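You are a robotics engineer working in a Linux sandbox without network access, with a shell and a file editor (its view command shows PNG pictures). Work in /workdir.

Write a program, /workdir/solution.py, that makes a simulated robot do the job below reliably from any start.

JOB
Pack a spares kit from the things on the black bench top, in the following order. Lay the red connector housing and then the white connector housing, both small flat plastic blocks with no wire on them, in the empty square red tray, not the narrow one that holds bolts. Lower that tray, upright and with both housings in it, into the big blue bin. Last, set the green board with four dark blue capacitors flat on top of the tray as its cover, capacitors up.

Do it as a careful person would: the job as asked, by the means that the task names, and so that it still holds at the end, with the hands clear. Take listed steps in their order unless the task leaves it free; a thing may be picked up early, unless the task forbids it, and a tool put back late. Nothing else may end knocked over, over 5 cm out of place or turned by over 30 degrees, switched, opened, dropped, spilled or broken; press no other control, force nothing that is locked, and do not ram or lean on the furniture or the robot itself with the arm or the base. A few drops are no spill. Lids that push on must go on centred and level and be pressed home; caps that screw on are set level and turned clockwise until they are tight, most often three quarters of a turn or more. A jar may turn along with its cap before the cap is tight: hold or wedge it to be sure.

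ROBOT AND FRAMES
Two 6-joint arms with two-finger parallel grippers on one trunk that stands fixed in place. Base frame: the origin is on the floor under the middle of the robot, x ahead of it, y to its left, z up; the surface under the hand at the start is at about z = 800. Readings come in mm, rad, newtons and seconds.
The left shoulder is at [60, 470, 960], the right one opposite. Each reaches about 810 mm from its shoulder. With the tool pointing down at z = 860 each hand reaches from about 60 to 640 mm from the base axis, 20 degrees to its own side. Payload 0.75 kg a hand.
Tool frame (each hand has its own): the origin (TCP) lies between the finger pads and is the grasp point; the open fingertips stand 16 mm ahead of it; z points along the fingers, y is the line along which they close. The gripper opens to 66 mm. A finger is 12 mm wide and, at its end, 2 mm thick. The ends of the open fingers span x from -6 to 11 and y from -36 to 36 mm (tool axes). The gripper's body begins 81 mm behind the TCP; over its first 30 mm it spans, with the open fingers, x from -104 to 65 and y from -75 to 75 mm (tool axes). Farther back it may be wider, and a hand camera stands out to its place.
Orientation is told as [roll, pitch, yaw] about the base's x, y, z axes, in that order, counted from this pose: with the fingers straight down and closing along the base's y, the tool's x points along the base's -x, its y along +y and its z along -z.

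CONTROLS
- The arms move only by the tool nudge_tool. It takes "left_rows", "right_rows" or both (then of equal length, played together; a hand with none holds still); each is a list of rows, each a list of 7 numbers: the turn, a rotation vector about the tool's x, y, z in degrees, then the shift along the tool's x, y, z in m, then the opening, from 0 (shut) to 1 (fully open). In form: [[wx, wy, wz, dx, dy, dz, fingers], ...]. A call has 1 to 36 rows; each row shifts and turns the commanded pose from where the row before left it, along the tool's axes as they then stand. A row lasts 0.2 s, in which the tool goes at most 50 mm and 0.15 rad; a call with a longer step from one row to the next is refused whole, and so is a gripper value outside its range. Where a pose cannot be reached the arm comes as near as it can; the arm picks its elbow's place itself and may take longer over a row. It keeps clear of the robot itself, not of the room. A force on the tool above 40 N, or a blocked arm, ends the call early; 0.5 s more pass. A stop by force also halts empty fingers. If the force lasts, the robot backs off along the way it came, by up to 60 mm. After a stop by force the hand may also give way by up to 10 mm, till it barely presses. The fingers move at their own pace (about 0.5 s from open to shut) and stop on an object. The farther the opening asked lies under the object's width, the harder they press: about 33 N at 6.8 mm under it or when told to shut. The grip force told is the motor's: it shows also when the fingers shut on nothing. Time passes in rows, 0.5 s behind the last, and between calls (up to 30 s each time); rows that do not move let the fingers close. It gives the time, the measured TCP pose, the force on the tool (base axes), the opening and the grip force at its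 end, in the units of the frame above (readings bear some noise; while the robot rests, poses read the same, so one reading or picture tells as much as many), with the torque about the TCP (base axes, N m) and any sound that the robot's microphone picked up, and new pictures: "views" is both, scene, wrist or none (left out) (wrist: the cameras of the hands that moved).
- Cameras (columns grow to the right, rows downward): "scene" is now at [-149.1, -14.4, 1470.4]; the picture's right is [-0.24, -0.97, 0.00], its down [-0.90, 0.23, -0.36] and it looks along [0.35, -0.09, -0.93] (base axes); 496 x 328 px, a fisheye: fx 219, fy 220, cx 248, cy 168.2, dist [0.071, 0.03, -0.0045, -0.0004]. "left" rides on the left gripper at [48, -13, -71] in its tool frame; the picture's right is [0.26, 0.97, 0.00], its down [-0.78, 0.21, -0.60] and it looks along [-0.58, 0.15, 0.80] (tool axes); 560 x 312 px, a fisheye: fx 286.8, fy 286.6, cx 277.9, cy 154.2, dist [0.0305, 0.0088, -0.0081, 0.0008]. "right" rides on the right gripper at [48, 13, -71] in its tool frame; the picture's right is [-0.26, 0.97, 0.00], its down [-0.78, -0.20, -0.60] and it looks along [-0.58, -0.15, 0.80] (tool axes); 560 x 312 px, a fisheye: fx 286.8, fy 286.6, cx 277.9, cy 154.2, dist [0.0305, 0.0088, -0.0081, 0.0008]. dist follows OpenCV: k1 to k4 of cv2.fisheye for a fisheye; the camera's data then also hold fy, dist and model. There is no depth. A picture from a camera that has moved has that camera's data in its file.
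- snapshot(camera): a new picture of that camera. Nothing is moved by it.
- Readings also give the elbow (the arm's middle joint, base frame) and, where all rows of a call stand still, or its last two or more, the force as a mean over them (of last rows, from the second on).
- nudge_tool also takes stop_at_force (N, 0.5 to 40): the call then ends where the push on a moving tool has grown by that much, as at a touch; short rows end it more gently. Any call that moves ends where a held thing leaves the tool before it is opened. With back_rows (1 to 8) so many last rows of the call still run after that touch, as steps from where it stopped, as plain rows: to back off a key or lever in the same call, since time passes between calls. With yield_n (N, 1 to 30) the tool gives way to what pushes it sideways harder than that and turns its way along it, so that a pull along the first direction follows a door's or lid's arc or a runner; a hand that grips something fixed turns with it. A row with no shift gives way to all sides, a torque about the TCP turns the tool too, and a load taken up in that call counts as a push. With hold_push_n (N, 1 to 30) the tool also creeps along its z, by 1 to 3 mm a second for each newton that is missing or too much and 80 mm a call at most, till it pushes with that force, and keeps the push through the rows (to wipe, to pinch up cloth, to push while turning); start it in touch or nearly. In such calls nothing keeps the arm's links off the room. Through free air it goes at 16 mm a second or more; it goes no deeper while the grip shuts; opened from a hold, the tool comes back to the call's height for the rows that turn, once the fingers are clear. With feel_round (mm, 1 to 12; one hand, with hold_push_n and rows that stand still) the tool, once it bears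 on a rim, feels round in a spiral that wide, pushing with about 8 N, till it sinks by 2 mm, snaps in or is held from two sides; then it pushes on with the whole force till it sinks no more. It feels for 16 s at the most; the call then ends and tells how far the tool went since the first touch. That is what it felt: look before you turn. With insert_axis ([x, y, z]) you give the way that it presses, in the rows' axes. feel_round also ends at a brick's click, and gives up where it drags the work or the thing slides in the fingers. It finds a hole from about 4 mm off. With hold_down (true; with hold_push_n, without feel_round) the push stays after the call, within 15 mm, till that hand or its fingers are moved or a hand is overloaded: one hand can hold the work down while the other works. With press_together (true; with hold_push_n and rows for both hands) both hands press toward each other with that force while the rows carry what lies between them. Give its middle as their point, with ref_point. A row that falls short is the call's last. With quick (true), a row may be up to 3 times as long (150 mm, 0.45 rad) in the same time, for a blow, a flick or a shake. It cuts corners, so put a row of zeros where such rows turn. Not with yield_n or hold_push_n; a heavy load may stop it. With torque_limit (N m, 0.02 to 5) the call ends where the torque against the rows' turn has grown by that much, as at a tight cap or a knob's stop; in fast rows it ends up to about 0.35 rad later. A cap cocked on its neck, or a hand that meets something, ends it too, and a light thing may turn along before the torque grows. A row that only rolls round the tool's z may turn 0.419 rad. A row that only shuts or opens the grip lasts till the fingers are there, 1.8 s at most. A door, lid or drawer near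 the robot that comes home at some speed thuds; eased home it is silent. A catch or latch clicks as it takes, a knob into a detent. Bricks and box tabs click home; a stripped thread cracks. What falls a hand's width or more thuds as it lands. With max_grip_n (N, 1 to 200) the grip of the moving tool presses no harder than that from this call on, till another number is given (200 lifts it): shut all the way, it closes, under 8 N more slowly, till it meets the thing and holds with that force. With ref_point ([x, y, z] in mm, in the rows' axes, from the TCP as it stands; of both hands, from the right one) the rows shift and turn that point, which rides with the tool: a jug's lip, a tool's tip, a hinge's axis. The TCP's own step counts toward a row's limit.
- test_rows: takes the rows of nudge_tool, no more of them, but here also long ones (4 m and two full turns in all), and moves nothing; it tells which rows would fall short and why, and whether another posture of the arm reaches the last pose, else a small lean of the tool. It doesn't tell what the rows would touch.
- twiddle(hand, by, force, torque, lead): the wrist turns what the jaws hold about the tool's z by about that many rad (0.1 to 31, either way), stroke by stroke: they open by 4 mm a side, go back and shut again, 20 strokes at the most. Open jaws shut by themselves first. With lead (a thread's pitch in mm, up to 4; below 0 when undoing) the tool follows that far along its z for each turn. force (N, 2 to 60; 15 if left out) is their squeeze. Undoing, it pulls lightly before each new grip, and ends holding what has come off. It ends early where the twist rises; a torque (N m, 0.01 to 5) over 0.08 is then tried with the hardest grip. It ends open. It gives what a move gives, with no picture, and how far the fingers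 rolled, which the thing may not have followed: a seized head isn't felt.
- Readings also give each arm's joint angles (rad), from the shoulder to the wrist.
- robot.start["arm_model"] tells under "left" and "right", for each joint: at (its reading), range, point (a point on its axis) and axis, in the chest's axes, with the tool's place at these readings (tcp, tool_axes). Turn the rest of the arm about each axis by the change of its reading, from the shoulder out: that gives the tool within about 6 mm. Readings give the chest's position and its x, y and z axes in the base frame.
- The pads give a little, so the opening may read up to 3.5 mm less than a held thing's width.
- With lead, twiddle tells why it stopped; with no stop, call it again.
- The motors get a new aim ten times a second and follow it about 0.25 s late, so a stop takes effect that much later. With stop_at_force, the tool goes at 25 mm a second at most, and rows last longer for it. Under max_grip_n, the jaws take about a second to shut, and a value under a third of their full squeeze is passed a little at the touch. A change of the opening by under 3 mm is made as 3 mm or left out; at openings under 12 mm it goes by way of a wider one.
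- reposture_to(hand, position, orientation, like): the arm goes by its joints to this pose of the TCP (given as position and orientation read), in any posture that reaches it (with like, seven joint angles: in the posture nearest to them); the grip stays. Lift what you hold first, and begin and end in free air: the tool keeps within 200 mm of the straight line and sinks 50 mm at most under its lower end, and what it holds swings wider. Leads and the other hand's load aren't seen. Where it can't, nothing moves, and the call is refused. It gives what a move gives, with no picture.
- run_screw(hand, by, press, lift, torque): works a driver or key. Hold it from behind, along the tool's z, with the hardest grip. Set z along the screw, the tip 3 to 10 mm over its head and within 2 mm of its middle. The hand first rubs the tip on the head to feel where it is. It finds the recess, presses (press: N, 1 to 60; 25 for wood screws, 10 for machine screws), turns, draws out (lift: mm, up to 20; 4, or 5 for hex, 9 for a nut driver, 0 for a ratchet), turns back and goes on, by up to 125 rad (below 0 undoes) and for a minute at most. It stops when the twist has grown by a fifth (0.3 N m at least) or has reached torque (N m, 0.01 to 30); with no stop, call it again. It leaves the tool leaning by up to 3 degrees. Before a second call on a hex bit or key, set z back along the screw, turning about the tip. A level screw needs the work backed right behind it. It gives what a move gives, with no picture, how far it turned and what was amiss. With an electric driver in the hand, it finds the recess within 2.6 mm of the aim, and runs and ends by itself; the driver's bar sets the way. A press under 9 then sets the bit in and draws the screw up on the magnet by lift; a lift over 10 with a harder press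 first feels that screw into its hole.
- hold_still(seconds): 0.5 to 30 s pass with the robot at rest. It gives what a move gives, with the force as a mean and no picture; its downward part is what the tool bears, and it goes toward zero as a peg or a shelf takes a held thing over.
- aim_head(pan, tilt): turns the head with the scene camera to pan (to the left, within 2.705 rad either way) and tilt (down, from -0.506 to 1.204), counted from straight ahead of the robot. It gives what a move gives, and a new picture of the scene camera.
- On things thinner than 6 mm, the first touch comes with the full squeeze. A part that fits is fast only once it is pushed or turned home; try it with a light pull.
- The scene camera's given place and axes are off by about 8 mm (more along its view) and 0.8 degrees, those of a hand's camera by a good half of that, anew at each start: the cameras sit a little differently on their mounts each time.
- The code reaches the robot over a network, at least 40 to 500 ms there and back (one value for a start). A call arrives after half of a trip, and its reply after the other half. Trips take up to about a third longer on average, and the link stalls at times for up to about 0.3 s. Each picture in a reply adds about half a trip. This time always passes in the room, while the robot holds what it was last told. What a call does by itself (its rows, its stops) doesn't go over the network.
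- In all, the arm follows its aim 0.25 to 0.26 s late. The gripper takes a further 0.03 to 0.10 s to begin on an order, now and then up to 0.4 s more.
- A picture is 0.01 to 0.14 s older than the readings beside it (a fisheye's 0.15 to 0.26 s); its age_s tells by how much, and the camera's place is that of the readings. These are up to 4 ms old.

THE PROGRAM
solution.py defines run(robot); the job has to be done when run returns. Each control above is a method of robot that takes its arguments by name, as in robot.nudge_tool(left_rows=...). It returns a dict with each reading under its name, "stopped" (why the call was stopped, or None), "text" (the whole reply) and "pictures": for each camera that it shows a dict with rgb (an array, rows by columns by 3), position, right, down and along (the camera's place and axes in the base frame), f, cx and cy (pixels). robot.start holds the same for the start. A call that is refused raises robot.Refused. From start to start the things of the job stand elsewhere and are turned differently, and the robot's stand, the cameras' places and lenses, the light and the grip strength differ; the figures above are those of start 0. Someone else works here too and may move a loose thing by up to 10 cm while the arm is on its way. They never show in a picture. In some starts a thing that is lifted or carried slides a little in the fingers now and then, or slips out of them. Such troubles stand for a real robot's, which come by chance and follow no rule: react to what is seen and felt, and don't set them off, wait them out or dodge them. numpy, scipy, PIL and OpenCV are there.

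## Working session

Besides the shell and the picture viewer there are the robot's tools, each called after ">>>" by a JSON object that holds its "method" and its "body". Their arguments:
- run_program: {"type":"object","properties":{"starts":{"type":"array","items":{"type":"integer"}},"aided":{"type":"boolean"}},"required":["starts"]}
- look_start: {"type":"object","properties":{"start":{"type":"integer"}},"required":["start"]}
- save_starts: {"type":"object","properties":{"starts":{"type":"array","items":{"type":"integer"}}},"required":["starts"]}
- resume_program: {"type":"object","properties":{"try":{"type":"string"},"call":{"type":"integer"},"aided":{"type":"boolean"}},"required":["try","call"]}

Start 0 reads:
t: 0.0
left_position: [282.6, 66.6, 1064.7]
left_orientation: [0.012, 0.007, -0.002]
left_force: [0.2, 0.1, 0.2]
left_wrist_torque: [0.0, 0.01, 0.0]
left_finger_gap: 65.9
left_gripper_force: 0.0
left_joint angles: [1.066, 0.384, 0.0, 1.025, 0.0, 1.747, 1.065]
left_elbow: [141.2, 322.9, 1215.9]
right_position: [309.4, -172.2, 1067.2]
right_orientation: [-0.003, 0.005, 0.002]
right_force: [-0.2, 1.0, 0.4]
right_wrist_torque: [-0.01, -0.03, 0.0]
right_finger_gap: 65.9
right_gripper_force: 0.2
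right_joint angles: [0.873, 0.105, 0.0, 1.417, 0.002, 1.628, 0.869]
right_elbow: [118.1, -401.1, 1251.9]
chest position: [-0.1, 0.0, 960.1]
chest axes: [[1.0, -0.0002, 0.0], [0.0002, 1.0, 0.0], [0.0, 0.0, 1.0]]
head pan, tilt: [-0.244, 1.201]
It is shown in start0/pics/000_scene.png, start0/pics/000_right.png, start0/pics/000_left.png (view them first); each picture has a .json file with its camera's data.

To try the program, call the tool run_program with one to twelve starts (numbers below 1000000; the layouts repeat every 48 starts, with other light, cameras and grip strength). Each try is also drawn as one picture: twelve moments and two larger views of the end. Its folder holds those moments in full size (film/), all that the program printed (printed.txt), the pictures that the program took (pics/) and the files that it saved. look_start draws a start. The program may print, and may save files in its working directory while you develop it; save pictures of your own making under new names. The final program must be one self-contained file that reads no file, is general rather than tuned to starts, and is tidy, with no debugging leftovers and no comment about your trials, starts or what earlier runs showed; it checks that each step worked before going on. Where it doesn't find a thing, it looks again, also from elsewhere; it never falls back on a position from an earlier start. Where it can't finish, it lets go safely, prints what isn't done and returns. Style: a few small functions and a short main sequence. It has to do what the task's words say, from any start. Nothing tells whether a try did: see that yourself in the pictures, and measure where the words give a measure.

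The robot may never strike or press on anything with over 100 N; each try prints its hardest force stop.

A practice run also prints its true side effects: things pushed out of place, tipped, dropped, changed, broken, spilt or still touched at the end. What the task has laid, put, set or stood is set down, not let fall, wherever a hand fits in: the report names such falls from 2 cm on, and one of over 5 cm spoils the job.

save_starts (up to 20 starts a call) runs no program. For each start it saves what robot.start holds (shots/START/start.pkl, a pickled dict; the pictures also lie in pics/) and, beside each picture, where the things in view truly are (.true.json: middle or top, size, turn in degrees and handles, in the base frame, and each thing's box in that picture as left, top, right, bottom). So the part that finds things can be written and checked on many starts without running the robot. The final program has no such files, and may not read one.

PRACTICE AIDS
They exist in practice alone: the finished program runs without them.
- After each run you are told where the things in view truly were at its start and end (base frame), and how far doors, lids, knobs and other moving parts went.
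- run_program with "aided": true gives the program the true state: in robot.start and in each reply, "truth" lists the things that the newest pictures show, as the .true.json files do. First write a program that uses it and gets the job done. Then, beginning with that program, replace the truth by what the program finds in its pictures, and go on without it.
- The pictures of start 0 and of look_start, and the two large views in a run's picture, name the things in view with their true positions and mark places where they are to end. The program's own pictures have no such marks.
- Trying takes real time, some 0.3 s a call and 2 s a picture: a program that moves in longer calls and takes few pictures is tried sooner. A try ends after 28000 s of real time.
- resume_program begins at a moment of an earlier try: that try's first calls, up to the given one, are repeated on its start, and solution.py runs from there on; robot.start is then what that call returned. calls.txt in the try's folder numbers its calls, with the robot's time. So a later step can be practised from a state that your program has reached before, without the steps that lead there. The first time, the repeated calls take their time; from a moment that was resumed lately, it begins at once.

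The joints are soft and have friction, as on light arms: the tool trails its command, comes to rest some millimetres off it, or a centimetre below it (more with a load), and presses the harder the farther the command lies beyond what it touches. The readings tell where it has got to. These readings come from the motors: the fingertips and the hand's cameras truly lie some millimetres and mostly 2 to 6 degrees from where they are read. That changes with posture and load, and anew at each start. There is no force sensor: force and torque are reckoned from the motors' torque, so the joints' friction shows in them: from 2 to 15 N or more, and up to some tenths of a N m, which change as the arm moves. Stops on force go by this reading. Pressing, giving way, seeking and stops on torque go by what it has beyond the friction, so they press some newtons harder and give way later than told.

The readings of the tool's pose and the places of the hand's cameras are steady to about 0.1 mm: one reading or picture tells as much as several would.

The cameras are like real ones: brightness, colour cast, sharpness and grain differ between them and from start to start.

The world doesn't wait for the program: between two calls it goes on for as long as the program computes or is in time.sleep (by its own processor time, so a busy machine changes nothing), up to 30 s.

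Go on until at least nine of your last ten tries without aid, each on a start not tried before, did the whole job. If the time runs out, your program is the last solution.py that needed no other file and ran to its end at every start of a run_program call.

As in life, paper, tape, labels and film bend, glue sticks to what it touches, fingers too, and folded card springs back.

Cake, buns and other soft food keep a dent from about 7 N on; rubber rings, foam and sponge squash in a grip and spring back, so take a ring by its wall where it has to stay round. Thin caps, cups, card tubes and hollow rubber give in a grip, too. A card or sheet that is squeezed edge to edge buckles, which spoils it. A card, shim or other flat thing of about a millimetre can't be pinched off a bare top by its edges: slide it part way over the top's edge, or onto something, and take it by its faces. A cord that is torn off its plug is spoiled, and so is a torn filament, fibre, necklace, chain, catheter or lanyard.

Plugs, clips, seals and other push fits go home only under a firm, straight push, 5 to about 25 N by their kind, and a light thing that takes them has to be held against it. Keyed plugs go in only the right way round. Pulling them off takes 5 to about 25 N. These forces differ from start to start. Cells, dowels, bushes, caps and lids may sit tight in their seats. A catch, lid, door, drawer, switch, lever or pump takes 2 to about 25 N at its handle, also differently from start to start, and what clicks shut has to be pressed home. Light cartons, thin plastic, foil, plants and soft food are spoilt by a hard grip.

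```bash
cd /workdir; ls -laR . | head -50; cat start0/pics/*.json; nproc; python3 -c "import cv2, scipy, numpy; print(cv2.__version__, scipy.__version__, numpy.__version__)"
```

```text
.:
total 16
drwxr-xr-x  4 agent agent 4096 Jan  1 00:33 .
drwxr-xr-x 22 root  root  4096 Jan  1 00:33 ..
drwxr-xr-x  2 agent agent 4096 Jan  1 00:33 pics
drwxr-xr-x  3 agent agent 4096 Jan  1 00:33 start0

./pics:
total 8
drwxr-xr-x 2 agent agent 4096 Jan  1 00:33 .
drwxr-xr-x 4 agent agent 4096 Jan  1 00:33 ..

./start0:
total 12
drwxr-xr-x 3 agent agent 4096 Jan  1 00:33 .
drwxr-xr-x 4 agent agent 4096 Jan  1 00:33 ..
drwxr-xr-x 2 agent agent 4096 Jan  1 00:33 pics

./start0/pics:
total 732
drwxr-xr-x 2 agent agent   4096 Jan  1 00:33 .
drwxr-xr-x 3 agent agent   4096 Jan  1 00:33 ..
-rw-r--r-- 1 agent agent    269 Jan  1  1970 000_left.json
-rw-r--r-- 1 agent agent 227762 Jan  1  1970 000_left.png
-rw-r--r-- 1 agent agent    275 Jan  1  1970 000_right.json
-rw-r--r-- 1 agent agent 247981 Jan  1  1970 000_right.png
-rw-r--r-- 1 agent agent    271 Jan  1  1970 000_scene.json
-rw-r--r-- 1 agent agent 247015 Jan  1  1970 000_scene.png
{"position": [235.0, 52.2, 1136.3], "right": [-0.2536, 0.9672, 0.0135], "down": [0.7794, 0.196, 0.595], "along": [0.5729, 0.1614, -0.8036], "f": 286.8, "cx": 277.9, "cy": 154.2, "fy": 286.6, "dist": [0.0305, 0.0088, -0.0081, 0.0008], "model": "fisheye", "age_s": 0.181}{"position": [262.1, -158.2, 1138.7], "right": [0.2545, 0.9671, -0.0048], "down": [0.7789, -0.2021, 0.5937], "along": [0.5732, -0.1549, -0.8047], "f": 286.8, "cx": 277.9, "cy": 154.2, "fy": 286.6, "dist": [0.0305, 0.0088, -0.0081, 0.0008], "model": "fisheye", "age_s": 0.166}{"position": [-149.1, -14.4, 1470.4], "right": [-0.2423, -0.9702, 0.0], "down": [-0.9043, 0.2258, -0.3624], "along": [0.3516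, -0.0878, -0.932], "f": 219.0, "cx": 248.0, "cy": 168.2, "fy": 220.0, "dist": [0.071, 0.03, -0.0045, -0.0004], "model": "fisheye", "age_s": 0.175}2
4.12.0 1.16.1 2.3.5
```

View /workdir/start0/pics/000_scene.png

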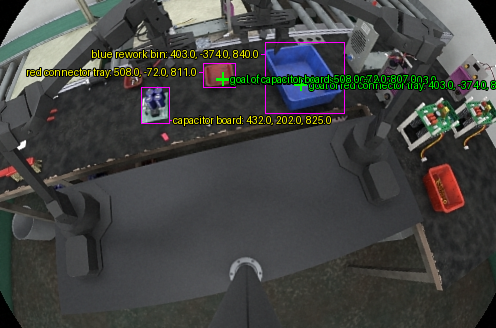

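View /workdir/start0/pics/000_right.png

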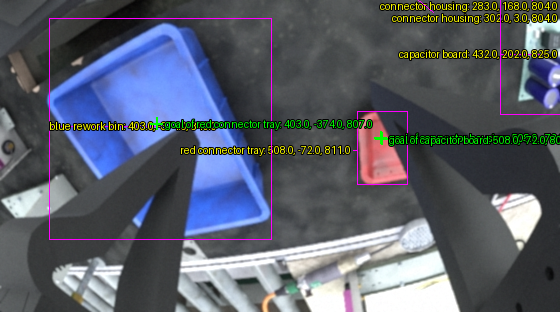

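View /workdir/start0/pics/000_left.png

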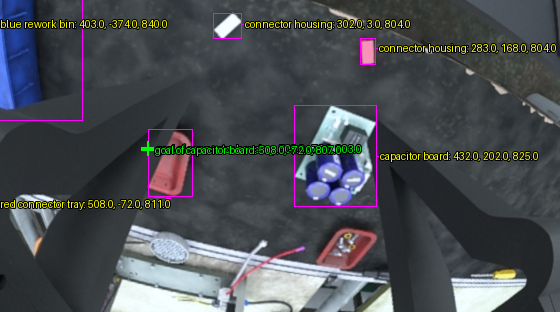

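>>> {"method": "save_starts", "body": {"starts": [0,1,2,3,4,5,6,7,8,9,10,11,12,13,14,15,16,17,18,19]}}

```text
shots/0: start.pkl, pics/000_scene.true.json, pics/000_right.true.json, pics/000_left.true.json
shots/1: start.pkl, pics/000_scene.true.json, pics/000_right.true.json, pics/000_left.true.json
shots/2: start.pkl, pics/000_scene.true.json, pics/000_right.true.json, pics/000_left.true.json
shots/3: start.pkl, pics/000_scene.true.json, pics/000_right.true.json, pics/000_left.true.json
shots/4: start.pkl, pics/000_scene.true.json, pics/000_right.true.json, pics/000_left.true.json
shots/5: start.pkl, pics/000_scene.true.json, pics/000_right.true.json, pics/000_left.true.json
shots/6: start.pkl, pics/000_scene.true.json, pics/000_right.true.json, pics/000_left.true.json
shots/7: start.pkl, pics/000_scene.true.json, pics/000_right.true.json, pics/000_left.true.json
shots/8: start.pkl, pics/000_scene.true.json, pics/000_right.true.json, pics/000_left.true.json
shots/9: start.pkl, pics/000_scene.true.json, pics/000_right.true.json, pics/000_left.true.json
shots/10: start.pkl, pics/000_scene.true.json, pics/000_right.true.json, pics/000_left.true.json
shots/11: start.pkl, pics/000_scene.true.json, pics/000_right.true.json, pics/000_left.true.json
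shots/12: start.pkl, pics/000_scene.true.json, pics/000_right.true.json, pics/000_left.true.json
shots/13: start.pkl, pics/000_scene.true.json, pics/000_right.true.json, pics/000_left.true.json
shots/14: start.pkl, pics/000_scene.true.json, pics/000_right.true.json, pics/000_left.true.json
shots/15: start.pkl, pics/000_scene.true.json, pics/000_right.true.json, pics/000_left.true.json
shots/16: start.pkl, pics/000_scene.true.json, pics/000_right.true.json, pics/000_left.true.json
shots/17: start.pkl, pics/000_scene.true.json, pics/000_right.true.json, pics/000_left.true.json
shots/18: start.pkl, pics/000_scene.true.json, pics/000_right.true.json, pics/000_left.true.json
shots/19: start.pkl, pics/000_scene.true.json, pics/000_right.true.json, pics/000_left.true.json
```

>>> {"method": "look_start", "body": {"start": 1}}

```text
t: 0.0
left_position: [278.8, 80.7, 1065.3]
left_orientation: [0.01, 0.005, -0.002]
left_force: [0.6, -0.2, -0.4]
left_wrist_torque: [-0.03, -0.01, -0.01]
left_finger_gap: 66.0
left_gripper_force: 0.1
left_joint angles: [1.059, 0.323, 0.0, 1.115, 0.0, 1.716, 1.056]
left_elbow: [134.0, 337.8, 1224.9]
right_position: [305.8, -179.2, 1093.7]
right_orientation: [-0.007, 0.007, 0.002]
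right_force: [-0.6, -1.1, -0.6]
right_wrist_torque: [0.04, -0.08, 0.01]
right_finger_gap: 66.0
right_gripper_force: 0.1
right_joint angles: [0.867, 0.087, 0.0, 1.353, 0.002, 1.712, 0.866]
right_elbow: [115.1, -405.0, 1253.9]
chest position: [-0.0, 0.1, 960.1]
chest axes: [[1.0, -0.0002, 0.0], [0.0002, 1.0, 0.0], [0.0, 0.0, 1.0]]
head pan, tilt: [0.213, 0.719]
pictures: runs/002_start1/pics/000_scene.png, runs/002_start1/pics/000_right.png, runs/002_start1/pics/000_left.png
```

```bash
cd /workdir; ls shots/0 shots/0/pics; cat shots/0/pics/*.true.json; python3 -c "
import pickle
d=pickle.load(open('shots/0/start.pkl','rb'))
for k,v in d.items():
    if k=='pictures':
        for c,p in v.items(): print(c,{a:(b if a!='rgb' else b.shape) for a,b in p.items()})
    else: print(k,repr(v))
"
```

```text
shots/0:
pics
start.pkl

shots/0/pics:
000_left.json
000_left.png
000_left.true.json
000_right.json
000_right.png
000_right.true.json
000_scene.json
000_scene.png
000_scene.true.json
{"time_s": 0.0, "things": [{"name": "connector housing", "centre": [283.0, 168.0, 804.0], "size": [28.0, 14.0, 9.0], "yaw": 25.0, "tilt": 0, "foot_top_z": [800.0, 809.0], "box": [360, 38, 375, 64]}, {"name": "red connector tray", "top": [508.0, -72.0, 803.0], "size": [77.0, 72.0], "yaw": 175.0}, {"name": "connector housing", "centre": [302.0, 3.0, 804.0], "size": [28.0, 14.0, 9.0], "yaw": 146.0, "tilt": 0, "foot_top_z": [800.0, 809.0], "box": [213, 13, 241, 38]}, {"name": "red connector tray", "centre": [508.0, -72.0, 811.0], "size": [105.0, 100.0, 22.0], "yaw": 175.0, "tilt": 0, "foot_top_z": [800.0, 822.0], "box": [148, 129, 192, 196]}, {"name": "blue rework bin", "centre": [403.0, -374.0, 840.0], "size": [200.0, 260.0, 80.0], "yaw": -88.0, "tilt": 0, "foot_top_z": [800.0, 880.0], "box": [-59,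 -76, 82, 120]}, {"name": "capacitor board", "centre": [432.0, 202.0, 825.0], "size": [126.0, 106.0, 51.0], "yaw": 176.0, "tilt": 0, "foot_top_z": [800.0, 851.0], "box": [294, 105, 376, 206]}]}{"time_s": 0.0, "things": [{"name": "connector housing", "centre": [283.0, 168.0, 804.0], "size": [28.0, 14.0, 9.0], "yaw": 25.0, "tilt": 0, "foot_top_z": [800.0, 809.0], "box": [520, -57, 545, -22]}, {"name": "red connector tray", "top": [508.0, -72.0, 803.0], "size": [77.0, 72.0], "yaw": 175.0}, {"name": "connector housing", "centre": [302.0, 3.0, 804.0], "size": [28.0, 14.0, 9.0], "yaw": 146.0, "tilt": 0, "foot_top_z": [800.0, 809.0], "box": [417, -33, 449, -1]}, {"name": "red connector tray", "centre": [508.0, -72.0, 811.0], "size": [105.0, 100.0, 22.0], "yaw": 175.0, "tilt": 0, "foot_top_z": [800.0, 822.0], "box": [357, 111, 407, 184]}, {"name": "blue rework bin", "centre": [403.0, -374.0, 840.0], "size": [200.0, 260.0, 80.0], "yaw": -88.0, "tilt": 0, "foot_top_z": [800.0, 880.0], "box": [49, 18, 271, 239]}, {"name": "capacitor board", "centre": [432.0, 202.0, 825.0], "size": [126.0, 106.0, 51.0], "yaw": 176.0, "tilt": 0, "foot_top_z": [800.0, 851.0], "box": [500, -7, 588, 114]}]}{"time_s": 0.0, "things": [{"name": "connector housing", "centre": [283.0, 168.0, 804.0], "size": [28.0, 14.0, 9.0], "yaw": 25.0, "tilt": 0, "foot_top_z": [800.0, 809.0]}, {"name": "red connector tray", "top": [508.0, -72.0, 803.0], "size": [77.0, 72.0], "yaw": 175.0}, {"name": "connector housing", "centre": [302.0, 3.0, 804.0], "size": [28.0, 14.0, 9.0], "yaw": 146.0, "tilt": 0, "foot_top_z": [800.0, 809.0]}, {"name": "red connector tray", "centre": [508.0, -72.0, 811.0], "size": [105.0, 100.0, 22.0], "yaw": 175.0, "tilt": 0, "foot_top_z": [800.0, 822.0], "box": [203, 63, 235, 87]}, {"name": "blue rework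 bin", "centre": [403.0, -374.0, 840.0], "size": [200.0, 260.0, 80.0], "yaw": -88.0, "tilt": 0, "foot_top_z": [800.0, 880.0], "box": [265, 42, 344, 113]}, {"name": "capacitor board", "centre": [432.0, 202.0, 825.0], "size": [126.0, 106.0, 51.0], "yaw": 176.0, "tilt": 0, "foot_top_z": [800.0, 851.0], "box": [141, 87, 169, 123]}]}stopped None
text 't: 0.0\nleft_position: [282.6, 66.6, 1064.7]\nleft_orientation: [0.012, 0.007, -0.002]\nleft_force: [0.2, 0.1, 0.2]\nleft_wrist_torque: [0.0, 0.01, 0.0]\nleft_finger_gap: 65.9\nleft_gripper_force: 0.0\nleft_joint angles: [1.066, 0.384, 0.0, 1.025, 0.0, 1.747, 1.065]\nleft_elbow: [141.2, 322.9, 1215.9]\nright_position: [309.4, -172.2, 1067.2]\nright_orientation: [-0.003, 0.005, 0.002]\nright_force: [-0.2, 1.0, 0.4]\nright_wrist_torque: [-0.01, -0.03, 0.0]\nright_finger_gap: 65.9\nright_gripper_force: 0.2\nright_joint angles: [0.873, 0.105, 0.0, 1.417, 0.002, 1.628, 0.869]\nright_elbow: [118.1, -401.1, 1251.9]\nchest position: [-0.1, 0.0, 960.1]\nchest axes: [[1.0, -0.0002, 0.0], [0.0002, 1.0, 0.0], [0.0, 0.0, 1.0]]\nhead pan, tilt: [-0.244, 1.201]'
t 0.0
left_position [282.6, 66.6, 1064.7]
left_orientation [0.012, 0.007, -0.002]
left_force [0.2, 0.1, 0.2]
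left_wrist_torque [0.0, 0.01, 0.0]
left_finger_gap 65.9
left_gripper_force 0.0
left_joint angles [1.066, 0.384, 0.0, 1.025, 0.0, 1.747, 1.065]
left_elbow [141.2, 322.9, 1215.9]
right_position [309.4, -172.2, 1067.2]
right_orientation [-0.003, 0.005, 0.002]
right_force [-0.2, 1.0, 0.4]
right_wrist_torque [-0.01, -0.03, 0.0]
right_finger_gap 65.9
right_gripper_force 0.2
right_joint angles [0.873, 0.105, 0.0, 1.417, 0.002, 1.628, 0.869]
right_elbow [118.1, -401.1, 1251.9]
chest position [-0.1, 0.0, 960.1]
chest axes [[1.0, -0.0002, 0.0], [0.0002, 1.0, 0.0], [0.0, 0.0, 1.0]]
head pan, tilt [-0.244, 1.201]
scene {'position': array([-149.1,  -14.4, 1470.4]), 'right': array([-0.2423, -0.9702,  0.    ]), 'down': array([-0.9043,  0.2258, -0.3624]), 'along': array([ 0.3516, -0.0878, -0.932 ]), 'f': 219.0, 'cx': 248.0, 'cy': 168.2, 'fy': 220.0, 'dist': array([ 0.071 ,  0.03  , -0.0045, -0.0004]), 'model': 'fisheye', 'age_s': 0.175, 'rgb': (328, 496, 3)}
right {'position': array([ 262.1, -158.2, 1138.7]), 'right': array([ 0.2545,  0.9671, -0.0048]), 'down': array([ 0.7789, -0.2021,  0.5937]), 'along': array([ 0.5732, -0.1549, -0.8047]), 'f': 286.8, 'cx': 277.9, 'cy': 154.2, 'fy': 286.6, 'dist': array([ 0.0305,  0.0088, -0.0081,  0.0008]), 'model': 'fisheye', 'age_s': 0.166, 'rgb': (312, 560, 3)}
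left {'position': array([ 235. ,   52.2, 1136.3]), 'right': array([-0.2536,  0.9672,  0.0135]), 'down': array([0.7794, 0.196 , 0.595 ]), 'along': array([ 0.5729,  0.1614, -0.8036]), 'f': 286.8, 'cx': 277.9, 'cy': 154.2, 'fy': 286.6, 'dist': array([ 0.0305,  0.0088, -0.0081,  0.0008]), 'model': 'fisheye', 'age_s': 0.181, 'rgb': (312, 560, 3)}
arm_model {'left': {'at': [1.06675, 0.38327, 0.0, 1.02521, 0.00017, 1.7476, 1.06448], 'range': [[-3.05433, 3.05433], [-1.81514, 1.22173], [0.0, 0.0], [0.03491, 3.10669], [-3.05433, 3.05433], [-1.8326, 2.19911], [-3.05433, 3.05433]], 'point': [[60.0, 470.0, -48.1], [60.0, 470.0, 0.0], [60.0, 470.0, 0.0], [140.9, 323.4, 256.0], [236.2, 150.6, 288.3], [283.8, 64.2, 304.5], [283.1, 65.5, 199.7]], 'axis': [[0.0, 0.0, -1.0], [0.8756, 0.483, 0.0], [0.0, 0.0, 0.0], [0.8756, 0.483, 0.0], [-0.4766, 0.8641, -0.1616], [0.8757, 0.4829, -0.0001], [0.0071, -0.0126, 0.9999]], 'slides': [False, False, False, False, False, False, False], 'tcp': [282.5, 66.7, 104.7], 'tool_axes': [[-1.0, 0.0015, 0.0063], [0.0015, 0.9999, 0.0126], [-0.0063, 0.0126, -0.9999]]}, 'right': {'at': [0.87266, 0.10455, 0.0, 1.41633, 0.00244, 1.62769, 0.86935], 'range': [[-3.05433, 3.05433], [-1.81514, 1.22173], [0.0, 0.0], [0.03491, 3.10669], [-3.05433, 3.05433], [-1.8326, 2.19911], [-3.05433, 3.05433]], 'point': [[60.0, -470.0, -48.0], [60.0, -470.0, 0.0], [60.0, -470.0, 0.0], [118.2, -400.7, 292.2], [246.6, -247.6, 302.1], [310.8, -171.1, 307.1], [310.1, -171.5, 202.4]], 'axis': [[0.0, 0.0, 1.0], [-0.766, 0.6428, 0.0], [0.0, 0.0, 0.0], [-0.766, 0.6428, 0.0], [0.642, 0.7651, 0.0499], [-0.7661, 0.6427, 0.0025], [-0.0065, -0.0038, -1.0]], 'slides': [False, False, False, False, False, False, False], 'tcp': [309.6, -171.9, 107.4], 'tool_axes': [[-1.0, -0.0026, 0.0057], [-0.0027, 1.0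, -0.0038], [-0.0057, -0.0038, -1.0]]}}
```

>>> {"method": "save_starts", "body": {"starts": [20,21,22,23,24,25,26,27,28,29,30,31]}}

```text
shots/20: start.pkl, pics/000_scene.true.json, pics/000_right.true.json, pics/000_left.true.json
shots/21: start.pkl, pics/000_scene.true.json, pics/000_right.true.json, pics/000_left.true.json
shots/22: start.pkl, pics/000_scene.true.json, pics/000_right.true.json, pics/000_left.true.json
shots/23: start.pkl, pics/000_scene.true.json, pics/000_right.true.json, pics/000_left.true.json
shots/24: start.pkl, pics/000_scene.true.json, pics/000_right.true.json, pics/000_left.true.json
shots/25: start.pkl, pics/000_scene.true.json, pics/000_right.true.json, pics/000_left.true.json
shots/26: start.pkl, pics/000_scene.true.json, pics/000_right.true.json, pics/000_left.true.json
shots/27: start.pkl, pics/000_scene.true.json, pics/000_right.true.json, pics/000_left.true.json
shots/28: start.pkl, pics/000_scene.true.json, pics/000_right.true.json, pics/000_left.true.json
shots/29: start.pkl, pics/000_scene.true.json, pics/000_right.true.json, pics/000_left.true.json
shots/30: start.pkl, pics/000_scene.true.json, pics/000_right.true.json, pics/000_left.true.json
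shots/31: start.pkl, pics/000_scene.true.json, pics/000_right.true.json, pics/000_left.true.json
```

View /workdir/runs/002_start1/pics/000_scene.png

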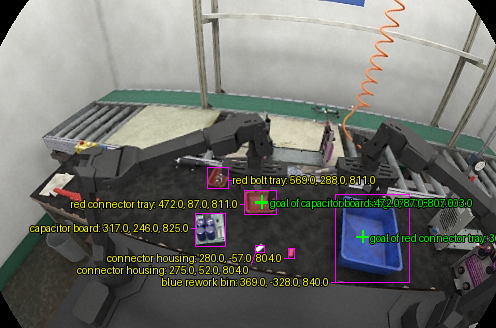

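```bash
cd /workdir; cat > tab.py <<'E'
import json,pickle,glob
for s in range(32):
    T={}
    for c in ['scene','left','right']:
        for t in json.load(open(f'shots/{s}/pics/000_{c}.true.json'))['things']:
            if 'centre' in t: T[(t['name'],tuple(t['centre']))]=t
    d=pickle.load(open(f'shots/{s}/start.pkl','rb'))
    print(s,d['head pan, tilt'],d['left_position'],d['right_position'],d['chest position'], d['pictures']['scene']['position'])
    for k in sorted(T): print('     ',k[0],T[k]['centre'],T[k]['size'],T[k]['yaw'])
E
python3 tab.py
```

```text
0 [-0.244, 1.201] [282.6, 66.6, 1064.7] [309.4, -172.2, 1067.2] [-0.1, 0.0, 960.1] [-149.1  -14.4 1470.4]
      blue rework bin [403.0, -374.0, 840.0] [200.0, 260.0, 80.0] -88.0
      capacitor board [432.0, 202.0, 825.0] [126.0, 106.0, 51.0] 176.0
      connector housing [283.0, 168.0, 804.0] [28.0, 14.0, 9.0] 25.0
      connector housing [302.0, 3.0, 804.0] [28.0, 14.0, 9.0] 146.0
      red connector tray [508.0, -72.0, 811.0] [105.0, 100.0, 22.0] 175.0
1 [0.213, 0.719] [278.8, 80.7, 1065.3] [305.8, -179.2, 1093.7] [-0.0, 0.1, 960.1] [-117.    19.5 1507.7]
      blue rework bin [369.0, -328.0, 840.0] [200.0, 260.0, 80.0] 83.0
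      brass nut [540.0, 280.0, 807.0] [13.0, 15.0, 6.0] -80.0
      capacitor board [317.0, 246.0, 825.0] [126.0, 106.0, 51.0] 22.0
      connector housing [275.0, 52.0, 804.0] [28.0, 14.0, 9.0] 146.0
      connector housing [280.0, -57.0, 804.0] [28.0, 14.0, 9.0] 178.0
      hex bolt [545.0, 295.0, 808.0] [13.0, 11.0, 21.0] -109.0
      hex bolt [560.0, 275.0, 808.0] [13.0, 11.0, 21.0] -74.0
      red bolt tray [569.0, 288.0, 811.0] [68.0, 105.0, 22.0] -91.0
      red connector tray [472.0, 87.0, 811.0] [105.0, 100.0, 22.0] -74.0
2 [-0.143, 0.972] [321.4, 149.4, 1066.5] [319.7, -153.3, 1066.6] [0.1, -0.1, 959.8] [-130.6  -11.  1486.1]
      blue rework bin [410.0, -335.0, 840.0] [200.0, 260.0, 80.0] 79.0
      brass nut [540.0, 280.0, 807.0] [13.0, 15.0, 6.0] -80.0
      brass nut [569.0, 303.0, 807.0] [13.0, 15.0, 6.0] 172.0
      capacitor board [380.0, 341.0, 825.0] [126.0, 106.0, 51.0] 100.0
      connector housing [217.0, 61.0, 804.0] [28.0, 14.0, 9.0] -62.0
      connector housing [274.0, 75.0, 804.0] [28.0, 14.0, 9.0] 91.0
      hex bolt [545.0, 295.0, 808.0] [13.0, 11.0, 21.0] -109.0
      hex bolt [560.0, 275.0, 808.0] [13.0, 11.0, 21.0] -74.0
      hex bolt [580.0, 296.0, 808.0] [13.0, 11.0, 21.0] 155.0
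      hex bolt [595.0, 285.0, 808.0] [13.0, 11.0, 21.0] 149.0
      red bolt tray [569.0, 288.0, 811.0] [68.0, 105.0, 22.0] -91.0
      red connector tray [452.0, 71.0, 811.0] [105.0, 100.0, 22.0] 14.0Traceback (most recent call last):
  File "/workdir/tab.py", line 9, in <module>
    for k in sorted(T): print('     ',k[0],T[k]['centre'],T[k]['size'],T[k]['yaw'])
                                                          ~~~~^^^^^^^^
KeyError: 'size'
```

```bash
cd /workdir; mkdir -p v; cat > mont.py <<'E'
import pickle,cv2,numpy as np,sys
def mont(ims,cols):
    h=max(i.shape[0] for i in ims); w=max(i.shape[1] for i in ims)
    rows=(len(ims)+cols-1)//cols
    M=np.zeros((rows*h,cols*w,3),np.uint8)
    for k,i in enumerate(ims):
        M[k//cols*h:k//cols*h+i.shape[0],k%cols*w:k%cols*w+i.shape[1]]=i
    return M
if __name__=='__main__':
  for n,r in enumerate([range(0,4),range(4,8)]):
    ims=[]
    for s in r:
        d=pickle.load(open(f'shots/{s}/start.pkl','rb'))
        for c in ['scene','left','right']: ims.append(d['pictures'][c]['rgb'][:,:,::-1])
    cv2.imwrite(f'v/m{n}.png',mont(ims,3))
E
python3 mont.py
```

```text
(no output)
```

View /workdir/v/m0.png

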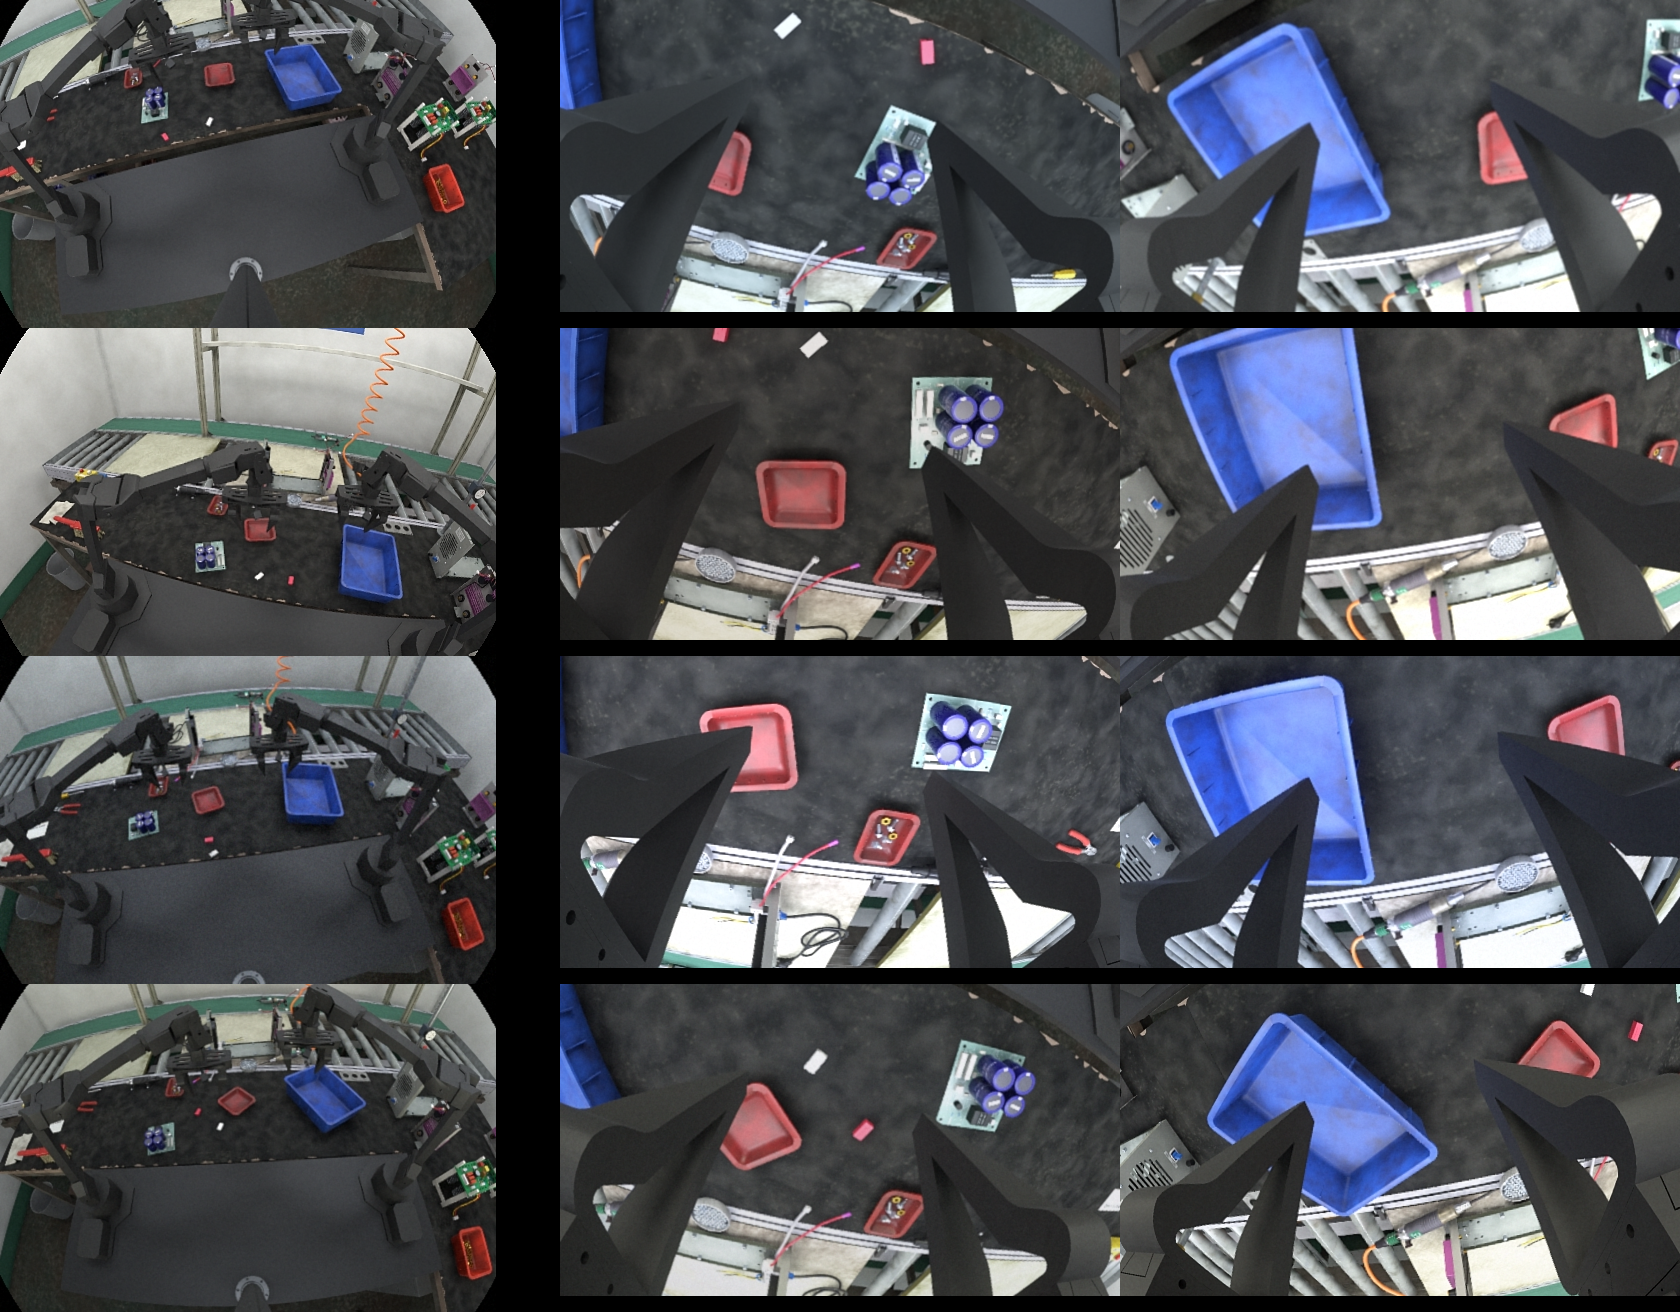

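```bash
cd /workdir; cat > tab.py <<'E'
import json,pickle,glob
names=set()
for s in range(32):
    T={}
    for c in ['scene','left','right']:
        for t in json.load(open(f'shots/{s}/pics/000_{c}.true.json'))['things']:
            if 'centre' in t: T[(t['name'],tuple(t['centre']))]=t
    d=pickle.load(open(f'shots/{s}/start.pkl','rb'))
    o=''
    for k in sorted(T):
        if k[0] in('blue rework bin','capacitor board','connector housing','red connector tray'):
            o+=' %s(%4d,%4d,%4d)'%(k[0][:3],k[1][0],k[1][1],T[k]['yaw'])
        else: names.add((k[0],k[1],str(T[k].get('size'))))
    print('%2d'%s,o,d['chest position'])
for n in sorted(names):print(n)
E
python3 tab.py; python3 - <<'E'
import pickle,cv2
from mont import mont
ims=[]
for s,c,b in [(1,'left',(330,30,470,160)),(2,'left',(340,20,480,150)),(3,'left',(360,40,500,170)),(0,'left',(270,90,410,220))]:
    d=pickle.load(open(f'/workdir/shots/{s}/start.pkl','rb'))
    i=d['pictures'][c]['rgb'][b[1]:b[3],b[0]:b[2],::-1]
    ims.append(cv2.resize(i,None,fx=5,fy=5,interpolation=cv2.INTER_CUBIC))
cv2.imwrite('/workdir/v/a.png',mont(ims,2))
E
```

```text
 0  blu( 403,-374, -88) cap( 432, 202, 176) con( 283, 168,  25) con( 302,   3, 146) red( 508, -72, 175) [-0.1, 0.0, 960.1]
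 1  blu( 369,-328,  83) cap( 317, 246,  22) con( 275,  52, 146) con( 280, -57, 178) red( 472,  87, -74) [-0.0, 0.1, 960.1]
 2  blu( 410,-335,  79) cap( 380, 341, 100) con( 217,  61, -62) con( 274,  75,  91) red( 452,  71,  14) [0.1, -0.1, 959.8]
 3  blu( 445,-321, 118) cap( 314, 318,   9) con( 346,  88, -23) con( 425, 178, -22) red( 461,  23, -47) [0.0, -0.1, 960.1]
 4  blu( 339,-272,  91) cap( 437, 153, -13) con( 305,  60, -30) con( 313, 109, -58) red( 411, -32, -57) [0.0, 0.1, 959.8]
 5  blu( 477,-246,-173) cap( 460, 362, 146) con( 318, -59, 125) con( 323,  46, -64) red( 443,  22, -97) [0.1, -0.2, 960.0]
 6  blu( 381,-361,-147) cap( 460, 340,  63) con( 320,-121, -87) con( 399,  54, -99) red( 481, -62,  39) [0.0, 0.0, 959.9]
 7  blu( 377,-357, -66) cap( 432,  81,   6) con( 311, -71,   6) con( 370,-101,  66) red( 478, -81, 169) [0.1, -0.1, 959.8]
 8  blu( 392,-398,  67) cap( 249, 162,  77) con( 309,-101, 152) con( 311,  35, 116) red( 462, 114,-132) [0.0, -0.1, 959.9]
 9  blu( 477,-284,  60) cap( 417, 242, -46) con( 309, 149,  60) con( 336, -63,  84) red( 484, -14,  14) [-0.0, 0.3, 960.0]
10  blu( 472,-327,-150) cap( 362, 358,  72) con( 219, -98, -18) con( 304,  68,-152) red( 435,  41,  68) [-0.0, 0.1, 960.0]
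11  blu( 419,-182,  82) cap( 340, 279,  53) con( 248, 102,-114) con( 277, 137,   0) red( 466,  97, 115) [-0.0, -0.2, 960.2]
12  blu( 369,-351,  78) cap( 397, 296,  -9) con( 326,-167,-151) con( 355, -31, 130) red( 470,  29,-161) [-0.1, -0.1, 960.0]
13  blu( 355,-306, 174) cap( 465, 121, -18) con( 347,-106,-105) con( 432,-127, -13) red( 445, -30, -90) [-0.0, -0.0, 959.9]
14  blu( 428,-192,  -5) cap( 400, 255,-155) con( 261,  18, -26) con( 304,  31,-121) red( 438,  70, 136) [0.1, -0.1, 960.0]
15  blu( 351,-401, 166) cap( 299, 124, -10) con( 360,  32, 143) con( 361,-141,-124) red( 472, -85, 143) [-0.2, 0.0, 959.9]
16  blu( 412,-369,   8) cap( 245, 204,  -1) con( 212,  65,-110) con( 413, 171, -40) red( 411, -29,  15) [0.2, -0.1, 960.0]
17  blu( 433,-371, -93) cap( 391, 245, -74) con( 348, 100, 119) con( 413,  19, 143) red( 511,  39, -83) [0.0, 0.1, 960.1]
18  blu( 436,-201,  82) cap( 267, 132, 108) con( 230,-100,  88) con( 428, 106, -14) red( 456,  -6, 172) [0.0, 0.0, 960.0]
19  blu( 348,-243, 138) cap( 351, 293, 152) con( 249, 114,-156) con( 272, -45, 110) red( 406,  27,  19) [-0.1, 0.1, 960.1]
20  blu( 400,-324, -33) cap( 325, 255,  20) con( 215, -47,  60) con( 307,  85,  60) red( 370, -64,-178) [-0.0, 0.1, 960.0]
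21  blu( 390,-355, 153) cap( 407, 332,  23) con( 291, 164, 163) con( 391, -90,  95) red( 469,  72,-170) [-0.0, 0.1, 959.9]
22  blu( 347,-348, 135) cap( 394, 282,-164) con( 332,  -2, 134) con( 333, 128, 142) red( 429,  86, -92) [-0.1, -0.1, 959.9]
23  blu( 428,-278, 152) cap( 332, 290, -26) con( 258,  65, 101) con( 389,  54,-108) red( 477,  -6,-173) [0.1, 0.1, 959.9]
24  blu( 456,-239,  99) cap( 444, 280, -95) con( 258, -18, 178) con( 321,  61,  25) red( 449,  60, 110) [-0.1, 0.1, 960.1]
25  blu( 370,-341,  96) cap( 316, 197,  50) con( 290, -67, -84) con( 434, 128,   0) red( 467, -55, -88) [0.1, 0.1, 960.2]
26  blu( 446,-231, -35) cap( 350, 264,  91) con( 240,  64,-127) con( 345,  14,-116) red( 444,  94, 162) [-0.1, -0.2, 960.1]
27  blu( 520,-350, 103) cap( 302, 200,-176) con( 318,-115, 146) con( 461, 137, 151) red( 514,   7,-180) [0.2, 0.1, 959.9]
28  blu( 353,-375,-117) cap( 436,  83,  59) con( 211,-110, 118) con( 261, -42,-172) red( 355, -78,  79) [0.0, 0.2, 960.1]
29  blu( 420,-396, -12) cap( 256, 148, 178) con( 312, -48,-134) con( 376,  68,  73) red( 420,-116,   7) [-0.0, 0.0, 959.9]
30  blu( 482,-244, -93) cap( 441, 268, 114) con( 265,   8,-131) con( 332, -57, -76) red( 513,  -8,-148) [-0.1, 0.2, 960.0]
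31  blu( 429,-283,  88) cap( 331, 289,  12) con( 321, -76, 131) con( 408, 136, 147) red( 425, -12,  69) [0.0, 0.0, 959.9]
('bare chassis', (428.0, -810.0, 910.0), '[332.0, 126.0, 221.0]')
('bare chassis breaker toggle', (435.0, -651.0, 838.0), 'None')
('bare chassis fan rotor', (434.0, -676.0, 923.0), 'None')
('brass nut', (540.0, 230.0, 807.0), '[13.0, 15.0, 6.0]')
('brass nut', (540.0, 280.0, 807.0), '[13.0, 15.0, 6.0]')
('brass nut', (569.0, 253.0, 807.0), '[13.0, 15.0, 6.0]')
('brass nut', (569.0, 303.0, 807.0), '[13.0, 15.0, 6.0]')
('brass nut', (590.0, 230.0, 807.0), '[13.0, 15.0, 6.0]')
('current knob', (787.0, -196.0, 960.0), 'None')
('driver bit', (694.0, -114.0, 818.0), 'None')
('first spare panel arc force twisted wires', (265.0, -749.0, 1018.0), 'None')
('first spare panel arc force twisted wires', (265.0, -699.0, 1018.0), 'None')
('first spare panel arc force twisted wires', (315.0, -749.0, 1018.0), 'None')
('first spare panel arc force wire connector', (328.0, -735.0, 1054.0), '[4.0, 9.0, 9.0]')
('first spare panel current twisted wires', (281.0, -766.0, 1015.0), 'None')
('first spare panel lamp twisted wires', (257.0, -722.0, 1002.0), 'None')
('first spare panel lamp twisted wires', (307.0, -722.0, 1002.0), 'None')
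('first spare panel lamp twisted wires', (307.0, -672.0, 1002.0), 'None')
('first spare panel lamp wire connector', (260.0, -688.0, 1009.0), '[4.0, 9.0, 9.0]')
('first spare panel lamp wire connector', (310.0, -688.0, 1009.0), '[4.0, 9.0, 9.0]')
('first spare panel lamp wire connector', (310.0, -638.0, 1009.0), '[4.0, 9.0, 9.0]')
('front panel', (230.0, -712.0, 905.0), '[52.0, 130.0, 211.0]')
('hex bolt', (545.0, 245.0, 808.0), '[13.0, 11.0, 21.0]')
('hex bolt', (545.0, 295.0, 808.0), '[13.0, 11.0, 21.0]')
('hex bolt', (560.0, 225.0, 808.0), '[13.0, 11.0, 21.0]')
('hex bolt', (560.0, 275.0, 808.0), '[13.0, 11.0, 21.0]')
('hex bolt', (580.0, 246.0, 808.0), '[13.0, 11.0, 21.0]')
('hex bolt', (580.0, 296.0, 808.0), '[13.0, 11.0, 21.0]')
('hex bolt', (595.0, 235.0, 808.0), '[13.0, 11.0, 21.0]')
('hex bolt', (595.0, 245.0, 808.0), '[13.0, 11.0, 21.0]')
('hex bolt', (595.0, 285.0, 808.0), '[13.0, 11.0, 21.0]')
('hex bolt', (610.0, 225.0, 808.0), '[13.0, 11.0, 21.0]')
('pliers', (538.0, 730.0, 808.0), '[173.0, 40.0, 16.0]')
('red air valve', (586.0, -800.0, 987.0), 'None')
('red bolt tray', (569.0, 238.0, 811.0), '[68.0, 105.0, 22.0]')
('red bolt tray', (569.0, 288.0, 811.0), '[68.0, 105.0, 22.0]')
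('red lead', (689.0, 146.0, 817.0), 'None')
('right pallet stop', (708.0, -317.0, 800.0), 'None')
('sleeved lead connector', (612.0, 89.0, 803.0), '[10.0, 10.0, 6.0]')
('sleeved lead connector', (612.0, 139.0, 803.0), '[10.0, 10.0, 6.0]')
('sleeved lead connector', (612.0, 140.0, 803.0), '[10.0, 10.0, 6.0]')
('spade terminal', (608.0, 162.0, 803.0), '[16.0, 7.0, 6.0]')
('spade terminal', (608.0, 212.0, 803.0), '[16.0, 7.0, 6.0]')
('spare black air screwdriver', (634.0, 376.0, 821.0), '[36.0, 36.0, 243.0]')
```

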